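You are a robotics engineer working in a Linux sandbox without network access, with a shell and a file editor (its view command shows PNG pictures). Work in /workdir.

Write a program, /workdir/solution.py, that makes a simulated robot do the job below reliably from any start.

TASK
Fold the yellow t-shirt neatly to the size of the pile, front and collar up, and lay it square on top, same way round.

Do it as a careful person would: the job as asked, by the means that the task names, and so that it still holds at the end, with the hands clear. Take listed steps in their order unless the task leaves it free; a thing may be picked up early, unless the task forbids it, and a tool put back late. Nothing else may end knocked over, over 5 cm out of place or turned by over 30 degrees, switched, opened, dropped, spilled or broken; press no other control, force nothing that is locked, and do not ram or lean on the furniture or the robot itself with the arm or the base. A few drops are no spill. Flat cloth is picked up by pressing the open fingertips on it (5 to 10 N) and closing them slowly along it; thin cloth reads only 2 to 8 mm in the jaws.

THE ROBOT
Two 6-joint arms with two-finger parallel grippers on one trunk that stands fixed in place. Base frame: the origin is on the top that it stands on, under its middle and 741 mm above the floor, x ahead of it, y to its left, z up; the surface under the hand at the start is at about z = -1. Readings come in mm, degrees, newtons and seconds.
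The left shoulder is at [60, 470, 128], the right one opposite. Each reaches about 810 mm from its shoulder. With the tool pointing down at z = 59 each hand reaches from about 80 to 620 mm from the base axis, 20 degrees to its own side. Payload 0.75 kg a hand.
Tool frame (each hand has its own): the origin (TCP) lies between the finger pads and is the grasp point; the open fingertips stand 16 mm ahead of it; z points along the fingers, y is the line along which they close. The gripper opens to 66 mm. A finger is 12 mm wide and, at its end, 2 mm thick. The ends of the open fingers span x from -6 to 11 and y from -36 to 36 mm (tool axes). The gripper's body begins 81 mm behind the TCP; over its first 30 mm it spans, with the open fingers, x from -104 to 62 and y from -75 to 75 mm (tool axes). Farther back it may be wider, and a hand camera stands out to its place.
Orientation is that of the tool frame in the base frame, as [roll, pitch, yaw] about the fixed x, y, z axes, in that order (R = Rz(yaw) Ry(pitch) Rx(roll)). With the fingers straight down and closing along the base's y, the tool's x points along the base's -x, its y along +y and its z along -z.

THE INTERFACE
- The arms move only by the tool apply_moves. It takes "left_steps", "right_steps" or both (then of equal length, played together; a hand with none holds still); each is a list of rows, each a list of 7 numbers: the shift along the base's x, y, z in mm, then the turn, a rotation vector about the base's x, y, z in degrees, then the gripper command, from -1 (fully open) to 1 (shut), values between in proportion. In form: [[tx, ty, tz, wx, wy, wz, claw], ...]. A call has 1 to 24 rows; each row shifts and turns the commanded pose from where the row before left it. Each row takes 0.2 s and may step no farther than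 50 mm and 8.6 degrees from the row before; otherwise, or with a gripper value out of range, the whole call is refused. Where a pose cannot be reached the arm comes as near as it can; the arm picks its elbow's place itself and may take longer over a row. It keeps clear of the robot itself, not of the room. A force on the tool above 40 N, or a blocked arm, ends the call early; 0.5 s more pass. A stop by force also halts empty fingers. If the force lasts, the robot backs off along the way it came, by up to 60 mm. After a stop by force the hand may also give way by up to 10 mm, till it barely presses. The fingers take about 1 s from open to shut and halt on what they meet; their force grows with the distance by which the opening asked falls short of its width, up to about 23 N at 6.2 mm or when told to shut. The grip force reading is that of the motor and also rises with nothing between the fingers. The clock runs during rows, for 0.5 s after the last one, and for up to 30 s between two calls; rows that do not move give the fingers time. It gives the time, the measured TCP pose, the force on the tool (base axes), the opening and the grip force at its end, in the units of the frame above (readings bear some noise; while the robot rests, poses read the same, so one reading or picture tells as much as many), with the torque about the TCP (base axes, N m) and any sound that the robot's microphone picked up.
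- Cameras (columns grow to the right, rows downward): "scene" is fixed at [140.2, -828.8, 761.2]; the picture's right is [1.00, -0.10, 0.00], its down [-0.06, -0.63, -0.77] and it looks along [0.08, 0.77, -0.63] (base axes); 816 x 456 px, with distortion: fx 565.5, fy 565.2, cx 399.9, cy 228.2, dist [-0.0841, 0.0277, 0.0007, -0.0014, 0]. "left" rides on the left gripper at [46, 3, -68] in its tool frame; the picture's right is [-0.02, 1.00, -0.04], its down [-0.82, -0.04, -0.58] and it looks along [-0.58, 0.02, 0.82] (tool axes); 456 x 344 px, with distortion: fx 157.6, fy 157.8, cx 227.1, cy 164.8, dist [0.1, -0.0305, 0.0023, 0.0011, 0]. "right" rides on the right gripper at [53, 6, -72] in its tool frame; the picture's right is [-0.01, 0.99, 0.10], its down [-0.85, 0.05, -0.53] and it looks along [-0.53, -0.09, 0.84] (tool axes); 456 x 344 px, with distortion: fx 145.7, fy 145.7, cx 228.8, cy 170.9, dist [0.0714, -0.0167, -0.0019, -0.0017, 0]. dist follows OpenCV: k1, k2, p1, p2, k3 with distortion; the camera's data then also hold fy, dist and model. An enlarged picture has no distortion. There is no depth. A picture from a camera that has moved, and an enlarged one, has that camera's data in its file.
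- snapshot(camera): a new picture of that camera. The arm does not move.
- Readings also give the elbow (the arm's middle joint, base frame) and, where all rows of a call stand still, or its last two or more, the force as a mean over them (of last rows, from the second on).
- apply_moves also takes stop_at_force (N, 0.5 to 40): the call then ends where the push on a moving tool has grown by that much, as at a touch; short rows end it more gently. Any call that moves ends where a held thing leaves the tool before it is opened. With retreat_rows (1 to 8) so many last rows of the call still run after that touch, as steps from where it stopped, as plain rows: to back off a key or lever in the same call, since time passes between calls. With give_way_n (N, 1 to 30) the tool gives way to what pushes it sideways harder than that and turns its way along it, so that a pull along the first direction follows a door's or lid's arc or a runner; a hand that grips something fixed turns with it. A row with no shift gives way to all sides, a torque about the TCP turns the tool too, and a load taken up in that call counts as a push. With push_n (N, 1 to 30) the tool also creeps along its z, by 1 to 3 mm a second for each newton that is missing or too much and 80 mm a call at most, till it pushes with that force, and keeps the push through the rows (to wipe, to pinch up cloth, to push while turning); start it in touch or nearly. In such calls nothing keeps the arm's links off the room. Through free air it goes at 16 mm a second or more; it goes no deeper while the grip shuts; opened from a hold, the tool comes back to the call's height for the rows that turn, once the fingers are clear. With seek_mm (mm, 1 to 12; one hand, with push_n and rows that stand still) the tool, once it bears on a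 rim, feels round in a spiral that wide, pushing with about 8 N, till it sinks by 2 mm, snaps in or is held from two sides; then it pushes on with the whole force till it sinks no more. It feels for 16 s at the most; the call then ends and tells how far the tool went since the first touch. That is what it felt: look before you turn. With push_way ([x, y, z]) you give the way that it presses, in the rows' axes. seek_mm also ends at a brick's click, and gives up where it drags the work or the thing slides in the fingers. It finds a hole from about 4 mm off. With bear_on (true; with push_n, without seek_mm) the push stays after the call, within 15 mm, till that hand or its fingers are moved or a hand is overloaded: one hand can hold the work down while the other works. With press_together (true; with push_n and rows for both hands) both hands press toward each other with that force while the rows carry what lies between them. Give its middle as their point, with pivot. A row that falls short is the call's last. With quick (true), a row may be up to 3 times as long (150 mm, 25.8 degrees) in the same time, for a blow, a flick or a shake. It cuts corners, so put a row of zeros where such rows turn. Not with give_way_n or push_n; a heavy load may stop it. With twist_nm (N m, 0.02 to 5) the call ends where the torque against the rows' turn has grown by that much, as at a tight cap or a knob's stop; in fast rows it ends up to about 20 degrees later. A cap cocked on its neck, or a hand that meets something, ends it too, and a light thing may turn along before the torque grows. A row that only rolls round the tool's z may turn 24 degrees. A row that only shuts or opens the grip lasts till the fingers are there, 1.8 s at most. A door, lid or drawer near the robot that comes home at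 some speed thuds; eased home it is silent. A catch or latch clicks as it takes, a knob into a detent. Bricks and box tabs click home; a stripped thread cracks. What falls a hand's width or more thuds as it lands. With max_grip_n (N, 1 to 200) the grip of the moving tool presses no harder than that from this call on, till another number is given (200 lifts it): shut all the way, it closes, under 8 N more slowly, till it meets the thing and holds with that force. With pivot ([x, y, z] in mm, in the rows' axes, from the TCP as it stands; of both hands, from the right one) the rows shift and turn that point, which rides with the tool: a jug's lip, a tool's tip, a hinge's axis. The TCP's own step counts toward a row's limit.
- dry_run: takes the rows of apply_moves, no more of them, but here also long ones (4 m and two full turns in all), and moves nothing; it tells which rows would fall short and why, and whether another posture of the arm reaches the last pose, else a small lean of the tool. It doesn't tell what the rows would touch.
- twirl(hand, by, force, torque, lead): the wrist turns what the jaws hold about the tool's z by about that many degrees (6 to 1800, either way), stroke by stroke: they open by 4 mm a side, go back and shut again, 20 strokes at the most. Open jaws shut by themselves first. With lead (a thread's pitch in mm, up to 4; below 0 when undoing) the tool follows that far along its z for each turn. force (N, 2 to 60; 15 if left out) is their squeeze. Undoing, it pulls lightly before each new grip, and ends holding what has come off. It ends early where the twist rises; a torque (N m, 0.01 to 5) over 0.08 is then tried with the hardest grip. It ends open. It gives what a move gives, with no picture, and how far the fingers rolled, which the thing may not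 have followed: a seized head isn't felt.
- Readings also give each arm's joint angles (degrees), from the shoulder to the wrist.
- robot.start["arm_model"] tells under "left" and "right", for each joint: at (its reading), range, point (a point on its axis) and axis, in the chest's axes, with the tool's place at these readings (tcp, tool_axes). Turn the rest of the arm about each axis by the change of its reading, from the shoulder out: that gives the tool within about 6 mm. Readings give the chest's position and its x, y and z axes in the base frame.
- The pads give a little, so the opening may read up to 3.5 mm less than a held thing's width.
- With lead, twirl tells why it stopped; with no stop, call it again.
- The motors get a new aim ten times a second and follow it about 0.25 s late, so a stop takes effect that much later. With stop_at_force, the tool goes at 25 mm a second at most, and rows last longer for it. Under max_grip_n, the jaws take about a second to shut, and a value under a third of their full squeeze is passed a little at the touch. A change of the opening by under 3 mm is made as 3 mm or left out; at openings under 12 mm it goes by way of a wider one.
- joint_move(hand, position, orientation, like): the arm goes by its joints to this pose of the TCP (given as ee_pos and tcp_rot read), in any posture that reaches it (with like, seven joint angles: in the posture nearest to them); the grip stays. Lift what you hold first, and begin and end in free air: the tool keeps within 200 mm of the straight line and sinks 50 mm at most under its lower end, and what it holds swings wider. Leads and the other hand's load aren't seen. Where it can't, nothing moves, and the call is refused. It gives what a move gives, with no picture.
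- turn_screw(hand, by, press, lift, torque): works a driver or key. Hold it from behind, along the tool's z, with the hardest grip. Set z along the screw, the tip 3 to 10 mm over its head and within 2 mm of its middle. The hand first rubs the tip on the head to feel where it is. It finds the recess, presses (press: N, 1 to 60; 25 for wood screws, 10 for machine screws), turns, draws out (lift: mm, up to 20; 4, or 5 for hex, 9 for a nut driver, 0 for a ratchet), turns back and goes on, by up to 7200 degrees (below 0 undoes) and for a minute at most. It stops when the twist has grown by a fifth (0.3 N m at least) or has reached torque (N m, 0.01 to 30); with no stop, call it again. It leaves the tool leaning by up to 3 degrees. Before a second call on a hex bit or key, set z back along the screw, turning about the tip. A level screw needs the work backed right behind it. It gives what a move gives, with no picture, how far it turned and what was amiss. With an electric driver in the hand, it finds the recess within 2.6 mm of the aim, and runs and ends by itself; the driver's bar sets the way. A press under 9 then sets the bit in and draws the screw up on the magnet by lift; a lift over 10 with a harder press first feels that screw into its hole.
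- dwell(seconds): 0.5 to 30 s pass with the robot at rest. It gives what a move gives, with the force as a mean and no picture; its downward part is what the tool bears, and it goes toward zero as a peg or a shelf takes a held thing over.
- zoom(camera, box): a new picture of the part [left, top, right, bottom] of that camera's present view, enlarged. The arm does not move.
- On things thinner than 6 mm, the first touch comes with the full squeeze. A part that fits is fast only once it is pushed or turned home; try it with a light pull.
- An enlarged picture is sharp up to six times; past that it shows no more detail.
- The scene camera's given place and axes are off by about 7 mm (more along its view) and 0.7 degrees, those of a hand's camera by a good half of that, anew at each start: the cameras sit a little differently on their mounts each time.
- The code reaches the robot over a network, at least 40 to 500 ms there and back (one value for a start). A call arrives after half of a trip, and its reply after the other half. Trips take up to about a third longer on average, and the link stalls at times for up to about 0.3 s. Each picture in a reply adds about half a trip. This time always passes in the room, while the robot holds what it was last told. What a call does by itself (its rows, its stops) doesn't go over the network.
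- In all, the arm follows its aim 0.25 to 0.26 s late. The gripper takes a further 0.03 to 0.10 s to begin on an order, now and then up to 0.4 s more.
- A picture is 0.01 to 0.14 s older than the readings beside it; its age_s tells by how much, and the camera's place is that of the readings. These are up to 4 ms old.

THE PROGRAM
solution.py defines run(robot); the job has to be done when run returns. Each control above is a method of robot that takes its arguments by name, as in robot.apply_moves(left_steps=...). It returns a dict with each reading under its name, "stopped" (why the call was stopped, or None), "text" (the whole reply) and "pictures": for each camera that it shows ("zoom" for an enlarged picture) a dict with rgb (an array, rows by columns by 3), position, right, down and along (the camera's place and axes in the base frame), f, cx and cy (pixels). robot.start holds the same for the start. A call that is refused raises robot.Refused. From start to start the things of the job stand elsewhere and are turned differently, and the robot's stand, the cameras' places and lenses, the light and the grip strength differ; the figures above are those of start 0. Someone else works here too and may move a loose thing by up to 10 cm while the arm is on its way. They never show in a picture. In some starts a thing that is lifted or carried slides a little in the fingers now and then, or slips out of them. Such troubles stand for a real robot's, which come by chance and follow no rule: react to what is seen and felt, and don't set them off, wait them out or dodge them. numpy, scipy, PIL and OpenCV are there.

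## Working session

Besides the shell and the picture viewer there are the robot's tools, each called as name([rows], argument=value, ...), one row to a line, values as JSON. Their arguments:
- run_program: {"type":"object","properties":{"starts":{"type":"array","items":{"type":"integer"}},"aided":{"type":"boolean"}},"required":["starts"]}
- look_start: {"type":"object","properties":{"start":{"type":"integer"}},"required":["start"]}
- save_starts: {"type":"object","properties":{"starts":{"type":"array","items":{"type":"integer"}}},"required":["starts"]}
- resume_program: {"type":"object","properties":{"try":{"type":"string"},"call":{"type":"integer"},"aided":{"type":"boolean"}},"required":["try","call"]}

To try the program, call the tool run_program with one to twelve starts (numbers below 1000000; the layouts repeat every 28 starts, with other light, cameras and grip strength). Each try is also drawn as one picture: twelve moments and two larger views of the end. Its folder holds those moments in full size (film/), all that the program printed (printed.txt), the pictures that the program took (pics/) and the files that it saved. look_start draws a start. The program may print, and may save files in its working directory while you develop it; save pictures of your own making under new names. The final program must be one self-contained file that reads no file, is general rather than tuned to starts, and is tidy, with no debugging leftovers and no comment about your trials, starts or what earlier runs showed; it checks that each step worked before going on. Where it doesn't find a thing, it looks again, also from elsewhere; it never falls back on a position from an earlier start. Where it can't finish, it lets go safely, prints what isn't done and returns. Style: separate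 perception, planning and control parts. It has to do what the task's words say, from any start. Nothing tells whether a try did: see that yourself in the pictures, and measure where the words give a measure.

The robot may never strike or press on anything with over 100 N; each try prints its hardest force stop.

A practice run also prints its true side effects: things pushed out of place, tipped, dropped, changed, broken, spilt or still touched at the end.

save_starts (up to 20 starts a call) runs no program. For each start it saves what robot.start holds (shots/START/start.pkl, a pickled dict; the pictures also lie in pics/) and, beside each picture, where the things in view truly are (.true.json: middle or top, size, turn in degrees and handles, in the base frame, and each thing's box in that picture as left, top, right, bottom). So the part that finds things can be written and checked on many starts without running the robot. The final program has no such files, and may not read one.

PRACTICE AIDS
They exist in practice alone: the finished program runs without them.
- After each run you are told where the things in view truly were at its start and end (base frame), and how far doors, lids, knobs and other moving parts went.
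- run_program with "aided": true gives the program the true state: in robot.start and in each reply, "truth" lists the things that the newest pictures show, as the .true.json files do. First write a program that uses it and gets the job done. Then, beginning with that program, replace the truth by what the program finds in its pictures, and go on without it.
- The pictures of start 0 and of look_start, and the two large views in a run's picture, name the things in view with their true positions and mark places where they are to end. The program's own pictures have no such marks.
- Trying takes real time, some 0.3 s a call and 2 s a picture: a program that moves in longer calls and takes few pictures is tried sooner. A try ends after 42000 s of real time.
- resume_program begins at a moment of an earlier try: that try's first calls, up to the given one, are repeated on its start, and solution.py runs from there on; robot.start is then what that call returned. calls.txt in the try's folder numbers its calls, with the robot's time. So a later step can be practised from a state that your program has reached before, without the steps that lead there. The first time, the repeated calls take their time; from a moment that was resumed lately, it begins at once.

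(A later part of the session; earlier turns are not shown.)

View /workdir/pics/m.png

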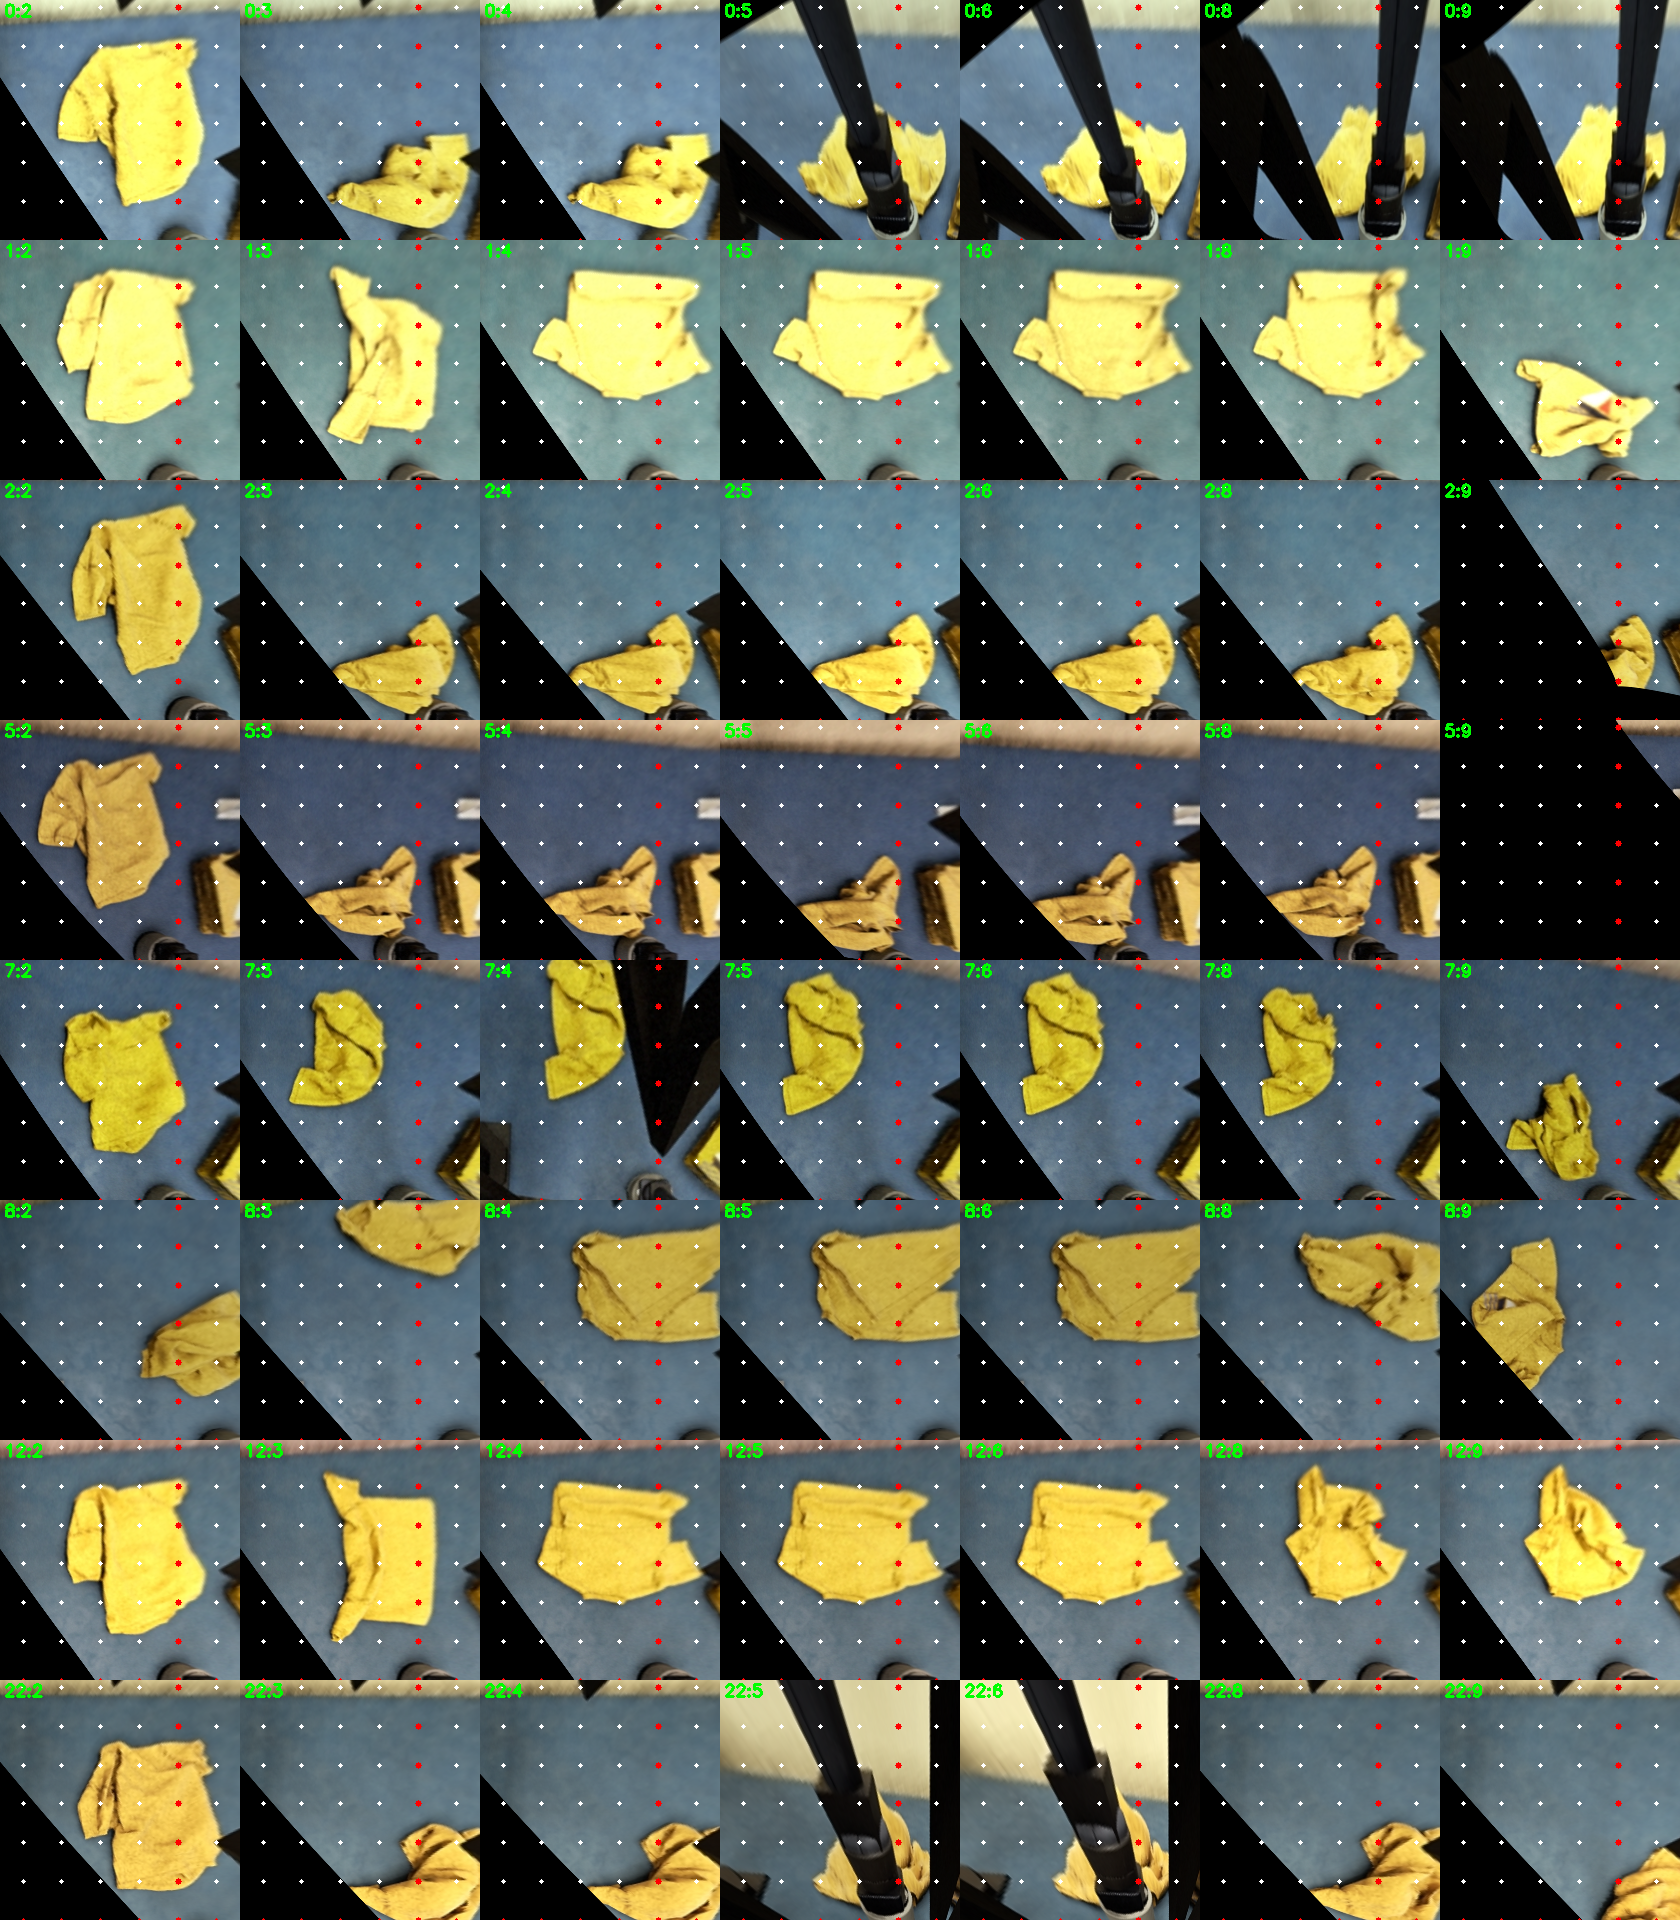

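```bash
cd /workdir; for s in 0 2 5 7 8 22 12; do echo == $s; grep -E "pinch |hold" runs/011_start$s/log.txt | head -12 | sed -E 's/ +/ /g; s/cmd \[[^]]*\]//; s/err \[[^]]*\]//' | paste - - | cut -c1-170; done; echo; grep -v "name" runs/011_start12/log.txt | sed -n '38,75p' | sed -E 's/ +/ /g' | cut -c1-150
```

```text
== 0
[36] pinch 6 t 8.3 l   F [-0.4, 1.6, 14.8] op 1.4 22.6	[36] pinch 6 t 8.3 r   F [-0.3, -0.3, 7.4] op 3.4 22.9
[31] hold 12 t 11.4 l   F [-2.2, 2.6, -4.7] op 1.4 23.3	[31] hold 12 t 11.4 r   F [1.0, 2.1, -1.5] op 3.1 23.3
[38] hold 16 t 15.3 l   F [-3.1, 2.3, 0.4] op 1.4 22.9	[38] hold 16 t 15.3 r   F [-5.3, -7.5, 0.1] op 3.1 22.7
[19] pinch 6 t 26.4 l   F [-0.2, 0.1, 1.3] op 0.0 18.4	[19] pinch 6 t 26.4 r   F [-5.5, -6.0, 4.3] op 3.4 22.4
[52] hold 25 t 32.8 l   F [-5.8, 5.8, -4.0] op 0.0 17.8	[52] hold 25 t 32.8 r   F [-1.3, -6.2, -6.0] op 3.1 22.9
[32] hold 14 t 36.6 l   F [4.0, -2.8, -1.2] op 0.0 17.8	[32] hold 14 t 36.6 r   F [-0.3, -2.7, 0.7] op 3.1 22.9
== 2
[44] pinch 6 t 11.1 l   F [-0.6, 1.4, 9.8] op 1.3 29.2	[44] pinch 6 t 11.1 r   F [-0.7, -0.1, 8.7] op 4.9 28.9
[46] hold 11 t 14.4 l   F [-1.9, 2.4, -4.7] op 1.1 29.4	[46] hold 11 t 14.4 r   F [0.7, -0.6, -1.5] op 4.7 29.4
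[47] hold 16 t 18.5 l   F [-3.4, 3.2, 1.4] op 1.1 28.8	[47] hold 16 t 18.5 r   F [-6.0, -8.8, 0.7] op 4.6 29.3
[35] pinch 6 t 34.4 l   F [-1.6, 1.6, 14.4] op 0.0 20.4	[35] pinch 6 t 34.4 r   F [-7.0, -6.9, 6.9] op 4.3 28.6
[69] hold 26 t 41.7 l   F [-5.1, 6.6, -3.5] op 0.0 20.2	[69] hold 26 t 41.7 r   F [-0.6, -7.7, -6.2] op 4.0 28.7
[41] hold 14 t 46.0 l   F [4.8, -3.0, -2.4] op 0.0 20.7	[41] hold 14 t 46.0 r   F [-0.4, -10.5, 0.9] op 3.8 29.2
== 5
[92] pinch 6 t 13.3 l   F [0.1, -0.4, 9.9] op 2.2 3.2	[92] pinch 6 t 13.3 r   F [-0.4, 1.7, 7.2] op 4.8 33.5
[37] hold 10 t 16.2 l   F [-0.9, 2.1, -2.6] op 2.2 3.3	[37] hold 10 t 16.2 r   F [0.2, -1.0, -2.9] op 4.5 33.1
[44] hold 16 t 20.2 l   F [-3.5, 1.9, 0.1] op 2.0 3.6	[44] hold 16 t 20.2 r   F [-4.2, -6.3, 0.5] op 4.5 33.0
[44] pinch 6 t 35.9 l   F [-2.6, 1.2, 13.4] op 0.0 25.7	[44] pinch 6 t 35.9 r   F [-6.3, -5.7, 7.3] op 4.8 33.1
[80] hold 25 t 42.7 l   F [-3.2, 6.2, -4.0] op 0.0 26.0	[80] hold 25 t 42.7 r   F [-0.1, -5.7, -6.5] op 4.2 32.5
[49] hold 14 t 47.0 l   F [5.2, -4.3, -1.8] op 0.0 26.1	[49] hold 14 t 47.0 r   F [-0.8, -9.8, 1.1] op 4.2 32.9
== 7
[86] pinch 6 t 13.5 l   F [-1.9, 0.3, 6.9] op 2.9 6.1	[86] pinch 6 t 13.5 r   F [-2.3, -5.3, 8.1] op 2.9 31.9
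[38] hold 11 t 16.7 l   F [-0.7, 2.4, -4.3] op 2.9 6.6	[38] hold 11 t 16.7 r   F [-0.1, -3.6, -4.6] op 2.9 31.9
[32] hold 16 t 20.7 l   F [-4.1, 2.1, 1.2] op 2.9 6.5	[32] hold 16 t 20.7 r   F [-5.1, -7.1, 0.9] op 2.5 32.2
[34] pinch 6 t 33.7 l   F [-1.6, 1.5, 9.7] op 4.5 31.8	[34] pinch 6 t 33.7 r   F [-7.0, -5.8, 6.4] op 2.9 32.1
[88] hold 27 t 40.8 l   F [-8.3, 5.8, -4.0] op 4.3 32.0	[88] hold 27 t 40.8 r   F [3.9, -3.4, -2.8] op 2.3 32.1
[56] hold 14 t 44.8 l   F [1.3, -3.0, -1.2] op 4.3 32.2	[56] hold 14 t 44.8 r   F [3.0, -9.2, 0.4] op 2.3 32.1
== 8
[38] pinch 6 t 9.8 l   F [-0.8, 2.4, 10.9] op 0.0 24.0	[38] pinch 6 t 9.8 r   F [0.1, -0.8, 9.6] op 0.0 25.4
[14] hold 12 t 12.8 l   F [-0.3, 2.9, -5.8] op 0.0 24.2	[14] hold 12 t 12.8 r   F [-0.8, -3.7, -4.4] op 0.0 25.6
[2] hold 16 t 16.7 l   F [-4.1, 2.5, 0.7] op 0.0 24.6	[2] hold 16 t 16.7 r   F [-5.0, -7.8, -0.5] op 0.0 25.9
[84] pinch 6 t 31.7 l   F [-0.5, -1.9, 8.1] op 4.4 8.9	[84] pinch 6 t 31.7 r   F [-3.0, -5.7, 5.5] op 0.0 24.1
[72] hold 29 t 38.8 l   F [-5.2, 6.8, -5.3] op 4.1 7.4	[72] hold 29 t 38.8 r   F [-0.7, -2.7, -2.5] op 0.0 24.2
[39] hold 14 t 42.5 l   F [4.0, -2.9, -1.1] op 4.1 7.2	[39] hold 14 t 42.5 r   F [-0.6, -8.0, 1.3] op 0.0 25.2
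== 22
[49] pinch 6 t 10.9 l   F [-0.2, 0.5, 8.9] op 1.8 32.8	[49] pinch 6 t 10.9 r   F [-0.8, -3.3, 8.7] op 1.8 33.0
[29] hold 10 t 13.7 l   F [-0.3, 1.7, -5.3] op 1.8 32.8	[29] hold 10 t 13.7 r   F [0.2, 0.3, -2.4] op 1.8 32.7
[37] hold 16 t 18.1 l   F [-4.4, 2.1, 0.8] op 1.8 33.0	[37] hold 16 t 18.1 r   F [2.7, 2.9, 0.2] op 1.8 32.7
[44] pinch 6 t 34.3 l   F [-0.8, -0.2, 7.9] op 0.0 16.8	[44] pinch 6 t 34.3 r   F [1.7, 0.5, 6.8] op 1.5 29.1
[44] hold 26 t 41.2 l   F [-5.4, 7.1, -4.8] op 0.0 17.6	[44] hold 26 t 41.2 r   F [0.9, -1.8, -1.6] op 1.5 28.8
[31] hold 14 t 45.1 l   F [3.4, -3.5, -1.4] op 0.0 16.8	[31] hold 14 t 45.1 r   F [-0.4, -3.8, 1.7] op 1.5 28.6
== 12
[36] pinch 6 t 8.2 l   F [-2.9, 8.7, 8.7] op 2.3 21.7	[36] pinch 6 t 8.2 r   F [0.3, -7.4, 7.5] op 3.6 21.9
[29] hold 10 t 11.1 l   F [-1.3, 2.5, -5.7] op 2.3 22.1	[29] hold 10 t 11.1 r   F [0.5, 0.3, -2.5] op 3.4 22.5
[36] hold 16 t 14.9 l   F [-3.7, 2.6, 0.9] op 2.3 22.4	[36] hold 16 t 14.9 r   F [-1.9, -2.8, 1.1] op 3.4 22.1
[59] pinch 6 t 29.8 l   F [1.3, 0.9, 7.1] op 2.7 4.8	[59] pinch 6 t 29.8 r   F [-7.6, -8.2, 6.1] op 2.2 22.1
[54] hold 26 t 36.3 l   F [-5.1, 5.9, -5.3] op 2.3 4.4	[54] hold 26 t 36.3 r   F [-0.6, -4.4, -4.1] op 2.0 22.1
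[30] hold 14 t 39.9 l   F [3.9, -3.4, -1.7] op 2.5 3.9	[30] hold 14 t 39.9 r   F [0.4, -9.2, 0.7] op 2.0 22.2

[30] hold 14 t 39.9 r cmd [115. 240. 16. 3. 34. -14.] err [ 0.6 -2.9 -7.9] F [0.4, -9.2, 0.7] op 2.0 22.2
[16] release 3 t 42.3 l cmd [ 516. 240. 96. 29. 0. -126.] err [ -8.1 8.9 -15.5] F [0.2, 0.5, -2.5] op 42.5 0.1
[16] release 3 t 42.3 r cmd [113. 217. 94. 3. 34. -14.] err [ 0.9 0.1 -22.8] F [0.6, 3.0, -1.1] op 42.7 0.1
[2] look 7 t 44.7 l cmd [200. 330. 400. 13. -15. -55.] err [0.8 1.3 1.3] F [0.0, 0.6, -2.0] op 66.1 0.0
[2] look 7 t 44.7 r cmd [ 240. -380. 400. 18. 13. 55.] err [-0.3 3.6 3.3] F [-0.1, 0.2, -2.8] op 65.7 0.1
[1] over 6 t 47.1 l cmd [181. 46. 91. 0. 0. 0.] err [-1.8 10.2 -3.8] F [-1.3, 4.3, -1.1] op 43.0 0.0
[1] over 6 t 47.1 r cmd [452. 6. 73. -21. 36. 120.] err [-7.4 -6.2 -9.5] F [-5.6, -4.0, -0.6] op 42.7 0.1
[3] hover 2 t 48.1 l cmd [181. 46. 5. 0. 0. 0.] err [-1.4 2.7 2.5] F [0.6, -0.7, 1.4] op 43.0 0.0
[3] hover 2 t 48.1 r cmd [433. 39. 1. -21. 36. 120.] err [-4.1 -6.3 -0.1] F [-2.1, -3.3, 4.3] op 42.7 0.0
[8] trim 1 t 48.9 l cmd [182. 43. 5. 0. 0. 0.] err [-2.8 5.9 -1.4] F [0.7, 2.7, 0.3] op 43.0 0.1
[8] trim 1 t 48.9 r cmd [437. 45. 1. -21. 37. 120.] err [-3.2 -6.6 -0.3] F [-6.4, -5.5, 5.5] op 42.7 0.0
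 left over left [ 1.4 -3.3 3.9]
 left over right [-0.9 0.4 0.2]
[91] pinch 6 t 55.5 l cmd [182. 43. 5. 0. 0. 0.] err [-1.3 -0.4 -9.6] F [1.0, -3.4, 7.8] op 3.6 22.4
[91] pinch 6 t 55.5 r cmd [437. 45. 1. -21. 37. 120.] err [-3.2 1.6 -0.3] F [-2.0, -3.7, 9.2] op 7.0 3.6
 pinched at left [ 0.1 -3. 4.4]
 pinched at right [ 5.6 -0.2 10.1]
[51] hold 19 t 60.2 l cmd [130. 283. 480. 8. -22. -91.] err [-1.7 -6.9 1.4] F [1.3, -6.0, -1.7] op 3.4 22.1
[51] hold 19 t 60.2 r cmd [130. -7. 480. 7. 45. 29.] err [ -1.9 12.1 -14.9] F [1.7, 11.8, 6.1] op 3.4 22.0
[49] hold 19 t 64.8 l cmd [505. 283. 9. 21. 0. -91.] err [-11.3 -13.3 3.8] F [-0.6, -3.8, 1.3] op 3.4 22.1
[49] hold 19 t 64.8 r cmd [505. -7. 9. 22. 1. 29.] err [-21.4 11.7 -3.4] F [-1.2, 2.4, 1.5] op 3.2 22.5
[32] release 3 t 67.4 l cmd [491. 283. 91. 21. 0. -91.] err [ -8.3 2.7 -11.5] F [-0.3, 0.7, -2.4] op 42.5 0.0
[32] release 3 t 67.4 r cmd [490. -7. 91. 23. 2. 29.] err [ -6.7 -1.3 -23.8] F [4.9, 7.8, 0.1] op 43.2 0.1
[4] look 5 t 69.2 l cmd [200. 330. 400. 13. -15. -55.] err [-0.1 0. -2.5] F [0.3, 0.5, -2.1] op 66.1 0.0
[4] look 5 t 69.2 r cmd [ 240. -380. 400. 18. 13. 55.] err [-0.3 1.9 -7.4] F [-0.3, 0.1, -1.5] op 66.1 0.0
[1] over 3 t 70.9 l cmd [124. 331. 91. 0. 0. -6.] err [-1.3 2.6 12.4] F [1.7, -1.2, 1.3] op 43.0 0.0
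[1] hover 2 t 72.0 l cmd [124. 331. 5. 0. 0. -6.] err [-2.1 2. 41.7] F [1.0, 0.3, 1.8] op 43.0 0.0
 !! None ["left hand out of reach, approached as far as the arm can: row 2 (row 2: the arm would meet the robot's body; short by 32.0 mm and 0.0 degre
[1] pinch 6 t 72.8 l cmd [124. 331. 5. 0. 0. -6.] err [-2.3 2. 40.6] F [1.0, -0.3, 0.6] op 43.0 0.0
 !! None ["left hand out of reach, approached as far as the arm can: row 1 (row 1: the arm would meet the robot's body; short by 0.0 mm and 0.0 degree
 pinched at left [-2.3 2. 54.6]
[1] sleeve 7 t 74.8 l cmd [107. 169. 13. 0. 0. -6.] err [-1.2 10.1 4.7] F [0.2, 2.8, -0.2] op 0.0 17.6
[1] release 3 t 76.6 l cmd [107. 169. 98. 0. 0. -6.] err [-1.2 8.9 -4. ] F [0.0, 0.2, -2.2] op 43.4 0.0
[1] look 4 t 78.0 l cmd [200. 330. 400. 13. -15. -55.] err [-2.8 3.2 2.7] F [-1.9, 0.4, -4.0] op 66.1 0.1
[1] look 4 t 78.0 r cmd [ 240. -380. 400. 18. 13. 55.] err [-3.4 -2.4 4.2] F [-1.1, 0.7, -2.9] op 66.1 0.1
[1] over 5 t 80.2 r cmd [ 87. -17. 91. 0. 0. -6.] err [ 2.8 -7. -0.3] F [-0.1, -4.4, -0.1] op 43.0 0.0
[1] hover 2 t 81.2 r cmd [ 87. -17. 5. 0. 0. -6.] err [ 2.4 -1.2 3.4] F [-0.1, 0.2, 0.8] op 43.0 0.1
[1] pinch 6 t 82.7 r cmd [ 87. -17. 5. 0. 0. -6.] err [ 2.2 -1.6 -8.4] F [-0.1, 1.1, 1.6] op 43.0 0.1
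```

```bash
cd /workdir && ls && ls dev && cat dev/lib1.py
```

```text
dev
pics
runs
shots
solution.py
start0
e1.py
e2.py
e3.py
e4.py
e5.py
e6.py
fake.py
grid.py
lib0.py
lib1.py
mont.py
show.py
vis.py
import numpy as np, pickle, time, cv2, os, builtins
from scipy.spatial.transform import Rotation as Rot
np.set_printoptions(precision=1, suppress=True, linewidth=200)
def log(*a):
    with open('log.txt','a') as f: builtins.print(*a,file=f)
HANDS=('left','right')
SH={'left':np.array([60,470,128.]),'right':np.array([60,-470,128.])}
TIP=16
def unit(v):
    v=np.asarray(v,float); return v/max(np.linalg.norm(v),1e-9)
def way(a): return np.array([np.cos(np.radians(a)),np.sin(np.radians(a))])
def bearing(v): return np.degrees(np.arctan2(v[1],v[0]))
def wrap(a,m=360): return (a+m/2)%m-m/2
def orient(lean,yaw): return Rot.from_rotvec([lean[1],-lean[0],0],degrees=True)*Rot.from_euler('ZY',[yaw,180],degrees=True)
import math
def axes(s):
    t=math.hypot(s[3],s[4]); l=math.atan2(s[4],s[3]); t=math.radians(t); r=math.radians(s[5])-l
    ct,st,cl,sl,cr,sr=math.cos(t),math.sin(t),math.cos(l),math.sin(l),math.cos(r),math.sin(r)
    return (-(cr*ct*cl-sr*sl),-(cr*ct*sl+sr*cl),-cr*st),(st*cl,st*sl,-ct)
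def ik(h,s):
    x,z=axes(s); S=SH[h]; w=[s[i]-(200+TIP)*z[i]-S[i] for i in range(3)]
    r=math.hypot(w[0],w[1]); d=math.hypot(r,w[2])
    if not 100<d<605.8 or r<60: return None
    a=math.atan2(r,w[2])-math.acos((305.9**2+d*d-300**2)/(2*305.9*d))
    b=math.atan2(r-305.9*math.sin(a),w[2]-305.9*math.cos(a))
    c,sn,cb,sb=w[0]/r,w[1]/r,math.cos(b),math.sin(b)
    f=(sb*c,sb*sn,cb); fx=(cb*c,cb*sn,-sb); fy=(-sn,c,0); dot=lambda p,q:p[0]*q[0]+p[1]*q[1]+p[2]*q[2]
    y=(z[1]*x[2]-z[2]*x[1],z[2]*x[0]-z[0]*x[2],z[0]*x[1]-z[1]*x[0])
    D=math.degrees; j2=D(a)-11.23
    return (D(math.atan2(sn,c)),j2,D(b)-j2,D(math.atan2(dot(z,fy),dot(z,fx))),D(math.acos(dot(z,f))),D(math.atan2(dot(f,y),-dot(f,x))),d)
def feas(h,s):
    q=ik(h,s)
    return q is not None and q[6]<594 and q[1]<68 and 10<q[4]<123 and abs(q[5])<170 and abs(q[3])<110
def fix(h,s):
    s=np.array(s,float); u=unit(s[:2]-SH[h][:2]); mk=lambda t:np.r_[s[:3],s[3:5]+t*u,s[5]]
    if feas(h,s): return s
    for t in [k*sg for k in range(4,130,4) for sg in (1,-1) if k*sg>-45]:
        if feas(h,mk(t)):
            lo,hi=t-4*np.sign(t),t
            for _ in range(4):
                m=(lo+hi)/2
                if feas(h,mk(m)): hi=m
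                else: lo=m
            return mk(hi)
    log('UNREACH',h,s); d=s[:3]-SH[h]; return np.r_[s[:3],u*(np.degrees(np.arctan2(np.hypot(d[0],d[1]),-d[2]))-22),s[5]]
def rad(h,p): return bearing(np.asarray(p[:2])-SH[h][:2])
def level(h,p,yaw,t0=0,tmax=50,up=40):
    yaw=rad(h,p)+wrap(yaw-rad(h,p))
    for t in np.arange(t0,tmax,2.):
        s=np.r_[p,t*way(yaw),yaw]
        if feas(h,s) and feas(h,s+[0,0,up,0,0,0]): return s
    d=wrap(rad(h,p)-yaw)
    if abs(d)>5: return level(h,p,yaw+5*np.sign(d),t0,tmax,up)
    log('NOLEVEL',h,p); return fix(h,np.r_[p,0,0,yaw])
def axis(s): return orient(s[3:5],s[5]).as_matrix()[:,2]
def at(s,p): return np.r_[p,s[3:]]
def by(s,d): return np.r_[s[:3]+d,s[3:]]
class Bot:
    def __init__(s,robot):
        s.robot=robot; s.r=robot.start
        if 'left_ee_pos' not in s.r: s.r=robot.dwell(seconds=0.5)
        s.cmd={}; s.claw={h:(-1 if s.r[h+'_opening']>30 else 1) for h in HANDS}
        for h in HANDS: s.cmd[h]=s.read(h)
    def read(s,h):
        R=Rot.from_euler('xyz',s.r[h+'_tcp_rot'],degrees=True); z=R.as_matrix()[:,2]
        lean=unit(z[:2])*np.degrees(np.arccos(-z[2])); tip=np.array(s.r[h+'_ee_pos'])+TIP*z
        x=(Rot.from_rotvec([lean[1],-lean[0],0],degrees=True).inv()*R).as_matrix()[:,0]; a=rad(h,tip)
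        return np.r_[tip,lean,a+wrap(bearing(-x)-a)]
    def truth(s,n='yellow t-shirt'):
        t=[t for t in s.r.get('truth',[]) if t['name']==n]; return max(t,key=lambda t:t['centre'][2]) if t else None
    def send(s,rows,tag='',**kw):
        t=time.time(); n=len(next(iter(rows.values())))
        for i in range(0,n,24):
            s.r=s.robot.apply_moves(**{h+'_steps':[[float(x) for x in r] for r in rows[h][i:i+24]] for h in rows},**kw)
            if s.r['stopped']: break
        ex=[l[:150] for l in s.r['text'].split('\n') if ':' in l and not any(l.startswith(k) for k in('t:','left_','right_','chest','left joints','right joints'))]
        for h in rows: log('[%.0f]'%(time.time()-t),tag,n,'t',s.r['t'],h[0],'cmd',s.cmd[h].round(),'err',(s.read(h)-s.cmd[h])[:3],'F',s.r[h+'_force'],'op',s.r[h+'_opening'],s.r[h+'_grip_force'])
        if ex or s.r['stopped']: log('   !!',s.r['stopped'],ex)
        if s.r['stopped']:
            for h in rows: s.cmd[h]=s.read(h)
    def move(s,paths,step=45,tag='',pre=None,**kw):
        turn=24 if kw.get('quick') else 8.4
        dense={h:[s.cmd[h]] for h in paths}
        for k in range(len(next(iter(paths.values())))):
            a={h:dense[h][-1] for h in paths}; e={h:fix(h,paths[h][k]) for h in paths}
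            n=int(max(max(np.linalg.norm((e[h]-a[h])[:3])/step,np.linalg.norm((e[h]-a[h])[3:])/turn) for h in paths)*4)+1
            for h in paths: dense[h]+=[fix(h,a[h]+(e[h]-a[h])*(i+1)/n) for i in range(n)]
        R={h:[orient(x[3:5],x[5]) for x in dense[h]] for h in paths}
        P={h:[x[:3]-TIP*r.as_matrix()[:,2] for x,r in zip(dense[h],R[h])] for h in paths}
        row=lambda h,i,j:np.r_[P[h][j]-P[h][i],(R[h][j]*R[h][i].inv()).as_rotvec(degrees=True)]
        size=lambda i,j:max(max(np.linalg.norm(r[:3])/step,np.linalg.norm(r[3:])/turn) for r in [row(h,i,j) for h in paths])
        rows={h:[] for h in paths}; i=0; N=len(dense[h])-1
        if pre is not None:
            for h in paths: s.claw[h]=pre; rows[h].append([0]*6+[pre])
        while i<N:
            j=i+1
            while j<N and size(i,j+1)<=1: j+=1
            m=max(1,int(np.ceil(size(i,j))))
            for h in paths: rows[h]+=[list(row(h,i,j)/m)+[s.claw[h]]]*m
            i=j
        for h in paths: s.cmd[h]=dense[h][-1]
        s.send(rows,tag,**kw)
    def trim(s,goal,dz=0,tol=3):
        d={h:goal[h][:3]-s.read(h)[:3] for h in goal}
        if max(np.linalg.norm(x[:2]) for x in d.values())>tol or dz:
            s.move({h:[by(s.cmd[h],np.r_[d[h][:2],dz])] for h in goal},tag='trim')
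            for h in goal: log('    left over',h,goal[h][:3]-s.read(h)[:3])
    def pinch(s,goal,op=-0.3,push=6,hover=14):
        for h in goal: s.claw[h]=op
        s.move({h:[by(g,-70*axis(g)+[0,0,30])] for h,g in goal.items()},step=110,quick=True,tag='over')
        hv={h:by(g,-hover*axis(g)) for h,g in goal.items()}
        s.move({h:[hv[h]] for h in goal},tag='hover')
        s.trim({h:by(g,axis(g)*(s.read(h)[2]-g[2])/axis(g)[2]) for h,g in goal.items()},tol=4)
        s.send({h:[[0]*6+[op]]*5+[[0]*6+[1]] for h in goal},'pinch',push_n=push)
        for h in goal:
            z=axis(s.cmd[h]); s.claw[h]=1; s.cmd[h]=by(s.cmd[h],z*((s.read(h)-s.cmd[h])[:3]@z+6)); log('    pinched at',h,(s.read(h)-goal[h])[:3])
    def release(s,hs=HANDS,op=-0.3):
        s.move({h:[by(s.cmd[h],-40*axis(s.cmd[h])+[0,0,45])] for h in hs},pre=op,tag='release')
    def snap(s,c):
        r=s.robot.snapshot(camera=c)
        if 'truth' in r: s.r['truth']=r['truth']
        return r['pictures'][c]
    def look(s):
        for h in HANDS: s.claw[h]=-1
        s.move({'left':[np.r_[200,330,400,20*way(-50),-55]],'right':[np.r_[240,-380,400,22*way(35),55]]},step=110,quick=True,tag='look')
        for h in HANDS: s.cmd[h]=s.read(h)
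        for c in ('scene','left','right'): s.snap(c)
        log(s.truth())
```

```bash
cd /workdir && cat dev/e6.py && cat dev/vis.py && cat dev/fake.py && cat dev/grid.py && cat dev/show.py && cat dev/mont.py
```

```text
def hold(b,pts,step=38,tag='hold',lean=None):
    """pts: list of (centre xy, z, angle of left-minus-right, width)"""
    a0=bearing(b.cmd['left'][:2]-b.cmd['right'][:2]); paths={h:[] for h in HANDS}
    for c,z,a,w in pts:
        for h,sg in (('left',1),('right',-1)):
            p=np.array(c)+sg*way(a)*w/2; r=rad(h,p)
            yaw=np.clip(b.cmd[h][5]+wrap(a-a0),r-100,r+100)
            ln=np.array([np.clip((p[0]-420)*0.25,0,30),0]) if lean is None else lean[h]
            paths[h].append(np.r_[p,z,ln,yaw])
    b.move(paths,step=step,tag=tag)
    return {h:paths[h][-1] for h in HANDS}
def arc(s,e,H,z1,n=6):
    out=[]
    for k in range(1,n+1):
        th=np.pi*k/n; u=(1-np.cos(th))/2
        out.append(at(s,[*(s[:2]+(e-s[:2])*u),s[2]+(z1-s[2])*u+H*np.sin(th)]))
    return out
def run(robot):
    b=Bot(robot); b.look(); sh=b.truth(); zt=sh['neck'][2]-2; pile=b.truth('folded yellow t-shirt'); log(pile)
    pc=np.array(pile['centre'][:2]); pa=pile['yaw']+90; pu=way(pa); pv=way(pa+90); zp=pile['foot_top_z'][1]
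    edge=pc[1]+115*abs(pu[1])+95*abs(pv[1]); y0=np.clip(edge+240,110,175)
    G=lambda h,p,yaw=None,t0=0:level(h,np.r_[p,zt],rad(h,p) if yaw is None else yaw,t0)
    c=np.array(sh['centre'][:2]); n=np.array(sh['neck'][:2])
    s=min((np.array(k[:2]) for k in sh['corners']),key=lambda k:np.linalg.norm(k-sh['own_corners'][3][:2]))
    n=n+unit(c-n)*5; s=s+unit(c-s)*18
    b.pinch({'left':G('left',n),'right':G('right',s)},hover=22)
    a0=bearing(n-s); w=210
    hold(b,[((n+s)/2,200,a0,w),([150,120],440,90,w)],step=48)
    hold(b,[([240,120],270,90,w),([360,120],120,90,w),([510,120],zt+25,90,w)])
    b.release(); b.look()
    oc=np.array(b.truth()['own_corners'])[:,:2]
    l=oc[2]+[18,8]; r=np.array([510,5])
    b.pinch({'left':G('left',l,0),'right':G('right',r,90)},hover=25)
    a0=bearing(l-r); w=420
    hold(b,[((l+r)/2,200,a0,np.linalg.norm(l-r)+30),([330,130],400,70,w),([325,0],370,0,w)],step=48)
    b.snap('scene'); log(b.truth())
    hold(b,[([325,-20],290,0,w),([325,60],150,0,w),([325,150],65,0,w),([325,240],zt+25,0,w)])
    b.release(); b.look()
    oc=np.array(b.truth()['own_corners'])[:2,:2]; l,r=oc[np.argsort(oc[:,0])]
    a0=bearing(l-r); u=way(a0-90); v=way(a0); w=290
    b.pinch({'left':G('left',l+14*u-14*v,wrap(a0+180)),'right':G('right',r+14*u+14*v,a0)})
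    hold(b,[((l+r)/2+[0,60],220,a0-15,w),([250,y0],450,110,w),([130,y0],480,90,w)],step=48)
    b.snap('scene'); log(b.truth())
    hold(b,[([90,y0],400,90,w),([160,y0],270,90,w),([290,y0],150,90,w),([420,y0],50,90,w),([505,y0],zt+18,90,w)])
    b.release(); b.look()
    def frame():
        t=b.truth(); oc=np.array(t['own_corners'])[:2,:2]; o=oc.mean(0); u=unit(np.array(t['neck'][:2])-o); return o,u,np.array([u[1],-u[0]])
    o,u,v=frame(); P=lambda a,c:o+a*u+c*v; ax=bearing(-u)
    sg={'left':1,'right':-1}
    for h in HANDS:
        g=G(h,P(320,sg[h]*175),ax); b.pinch({h:g})
        b.move({h:arc(g,P(320,sg[h]*12),55,zt+22)},step=30,tag='sleeve'); b.release([h]); b.look()
    oc=np.array(b.truth()['own_corners'])[:2,:2]; oc=dict(zip(HANDS,oc[np.argsort(-oc[:,1])]))
    for h in HANDS:
        g=G(h,oc[h]+14*u+sg[h]*6*v,ax,0); b.pinch({h:g})
        b.move({h:arc(g,P(14,sg[h]*35),30,zt+20)},step=30,tag='hem'); b.release([h]); b.look()
    g={h:G(h,P(14,sg[h]*78),ax-sg[h]*90+12,22) for h in HANDS}; b.pinch(g)
    g2={h:G(h,P(398,sg[h]*78),ax-sg[h]*90+12,22) for h in HANDS}
    b.move({h:[at(g[h]+(g2[h]-g[h])*a/398,np.r_[P(a,sg[h]*78),zt+z]) for a,z in ((30,45),(110,130),(210,165),(320,110),(398,35))] for h in HANDS},step=36,tag='half')
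    b.release(); b.look()
    g={h:G(h,P(398,sg[h]*78),ax-sg[h]*90+12,22) for h in HANDS}; b.pinch(g,op=-0.8,push=8,hover=28)
    b.snap('left'); b.snap('right')
    ln={'right':0*pu,'left':35*way(-85)}; w=160
    hold(b,[(P(370,0),zt+60,ax+90,w),(P(280,0),zt+200,ax+90,w),(P(260,0),zp+270,ax+90,w)],lean={h:g[h][3:5] for h in HANDS})
    b.snap('scene')
    hold(b,[(pc-115*pu,zp+260,pa+90,w)],lean=ln)
    b.snap('scene'); log(b.truth())
    e=hold(b,[(pc-125*pu,zp+215,pa+90,w),(pc-70*pu,zp+140,pa+90,w),(pc+10*pu,zp+70,pa+90,w),(pc+92*pu,zp+25,pa+90,w)],lean=ln,step=28)
    b.trim(e)
    b.snap('scene')
    b.release(op=-0.6); b.look()
    for h in HANDS: b.claw[h]=-1
    b.move({'right':[np.r_[pc+40*way(rad('right',pc)),zp+170,-20*way(rad('right',pc)),rad('right',pc)]]},step=100,quick=True)
    b.snap('right')
import sys,cv2,numpy as np,json,glob,os
sys.path.insert(0,'/workdir/dev')
from mont import mont
def load(f):
    p=json.load(open(f[:-4]+'.json')); p={k:(np.array(v) if isinstance(v,list) else v) for k,v in p.items()}
    p['rgb']=cv2.imread(f)[:,:,::-1].copy(); return p
def proj(p,X):
    d=X-p['position']; z=d@p['along']; z=np.where(z>1,z,1e-3); x=d@p['right']/z; y=d@p['down']/z
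    if 'dist' in p:
        k1,k2,p1,p2,k3=p['dist']; r2=np.minimum(x*x+y*y,3.5); g=1+k1*r2+k2*r2*r2
        x,y=x*g+2*p1*x*y+p2*(r2+2*x*x),y*g+p1*(r2+2*y*y)+2*p2*x*y
    return np.stack([p['cx']+p['f']*x,p['cy']+p.get('fy',p['f'])*y],-1)
def top(p,z=0,x=(-50,750),y=(-450,550),s=1.5):
    X,Y=np.meshgrid(np.arange(x[1],x[0],-s),np.arange(y[1],y[0],-s),indexing='ij')
    uv=proj(p,np.stack([X,Y,X*0+z],-1)).astype(np.float32)
    im=cv2.remap(p['rgb'][:,:,::-1].copy(),uv[...,0],uv[...,1],cv2.INTER_LINEAR)
    for a in range(-100,800,100):
        for b in range(-500,700,100): cv2.circle(im,(int((y[1]-b)/s),int((x[1]-a)/s)),2 if b else 3,(0,0,255) if b==0 or a==0 else (255,255,255),-1)
    return im
def last(run,cam,k=-1): return sorted(glob.glob(f'{run}/pics/*_{cam}.png'))[k]
import sys,pickle,json,numpy as np,os,importlib.util,time
from scipy.spatial.transform import Rotation as Rot
class Fake:
    class Refused(Exception): pass
    def __init__(s,i):
        s.start=pickle.load(open(f'/workdir/shots/{i}/start.pkl','rb')); s.start['truth']=json.load(open(f'/workdir/shots/{i}/pics/000_scene.true.json'))['things']; s.r=dict(s.start)
    def apply_moves(s,**kw):
        r=dict(s.r)
        for h in ('left','right'):
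            rows=kw.get(h+'_steps',[]); assert len(rows)<=24
            for row in rows:
                k=3 if kw.get('quick') else 1
                assert np.linalg.norm(row[:3])<=50*k and np.linalg.norm(row[3:6])<=8.6*k,row
                r[h+'_ee_pos']=list(np.array(r[h+'_ee_pos'])+row[:3]); r[h+'_tcp_rot']=list((Rot.from_rotvec(row[3:6],degrees=True)*Rot.from_euler('xyz',r[h+'_tcp_rot'],degrees=True)).as_euler('xyz',degrees=True))
                r[h+'_opening']=max(3,33-33*row[6])
        r['t']=round(r['t']+0.7+0.2*max(len(kw.get(h+'_steps',[])) for h in('left','right')),1)
        s.r=r; return r
    n=0
    def snapshot(s,camera):
        s.n+=camera=='left'; t=[t for t in s.r['truth'] if t['name']=='yellow t-shirt'][0]
        if s.n==2: t['own_corners']=[[0,0,0],[0,0,0],[300,240,0],[0,0,0]]
        if s.n==3: t['own_corners']=[[170,-30,0],[490,-30,0],[300,240,0],[0,0,0]]
        if s.n==4: t['own_corners']=[[515,-10,0],[515,310,0],[300,240,0],[0,0,0]]; t['neck']=[100,150,0]
        return s.r
    def dwell(s,seconds): return s.r
if __name__=='__main__':
    sp=importlib.util.spec_from_file_location('sol','/workdir/solution.py'); m=importlib.util.module_from_spec(sp); sp.loader.exec_module(m)
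    os.chdir('/tmp'); open('log.txt','w'); t=time.time(); m.run(Fake(int(sys.argv[1]))); print('cpu',time.time()-t)
import sys; sys.path.insert(0,'/workdir/dev')
from vis import *
# grid.py run cam idx,idx.. width [x0 x1 y0 y1]
rs=sorted(glob.glob(f'/workdir/runs/{sys.argv[1]}_*'),key=lambda r:int(r.split('start')[1])); ks=[int(k) for k in sys.argv[3].split(',')]; w=int(sys.argv[4])
B=[int(a) for a in sys.argv[5:9]] or [0,620,-160,460]
ims=[]
for r in rs:
    fs=sorted(glob.glob(f'{r}/pics/*_{sys.argv[2]}.png'))
    for k in ks:
        im=top(load(fs[k]),x=B[:2],y=B[2:],s=(B[3]-B[2])/w) if k<len(fs) else np.zeros((10,w,3),np.uint8)
        cv2.putText(im,r.split('start')[1]+':'+str(k),(4,16),0,0.55,(0,255,0),2); ims.append(im)
mont(ims,'/workdir/pics/m.png',len(ks),w)
import sys; sys.path.insert(0,'/workdir/dev')
from vis import *
r=sorted(glob.glob('/workdir/runs/*'))[-1]
ims=[]
for a in sys.argv[3:]:
    c,k=a.split(':')[:2]; f=last(r,{'s':'scene','l':'left','r':'right','z':'zoom'}[c.lower()],-int(k))
    ims.append(top(load(f),x=(50,650),y=(-150,450),s=1) if c.isupper() else f)
mont(ims,'/workdir/pics/m.png',int(sys.argv[1]),int(sys.argv[2]))
print(r,open(r+'/calls.txt').readlines()[-1])
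import sys,cv2,numpy as np,os
def mont(files,out,cols=3,w=600,label=True):
    ims=[]
    for f in files:
        im=cv2.imread(f) if isinstance(f,str) else f
        s=w/im.shape[1]; im=cv2.resize(im,(w,int(im.shape[0]*s)),interpolation=cv2.INTER_AREA if s<1 else cv2.INTER_CUBIC)
        if label and isinstance(f,str): cv2.putText(im,os.path.basename(f)[:-4],(4,16),0,0.55,(0,0,255),2)
        ims.append(im)
    rows=[]
    for i in range(0,len(ims),cols):
        r=ims[i:i+cols]; h=max(a.shape[0] for a in r)
        r=[np.pad(a,((0,h-a.shape[0]),(0,0),(0,0))) for a in r]+[np.zeros((h,w,3),np.uint8)]*(cols-len(r))
        rows.append(np.hstack(r))
    cv2.imwrite(out,np.vstack(rows))
if __name__=='__main__':
    mont(sys.argv[3:],'/workdir/pics/m.png',int(sys.argv[1]),int(sys.argv[2]))
```

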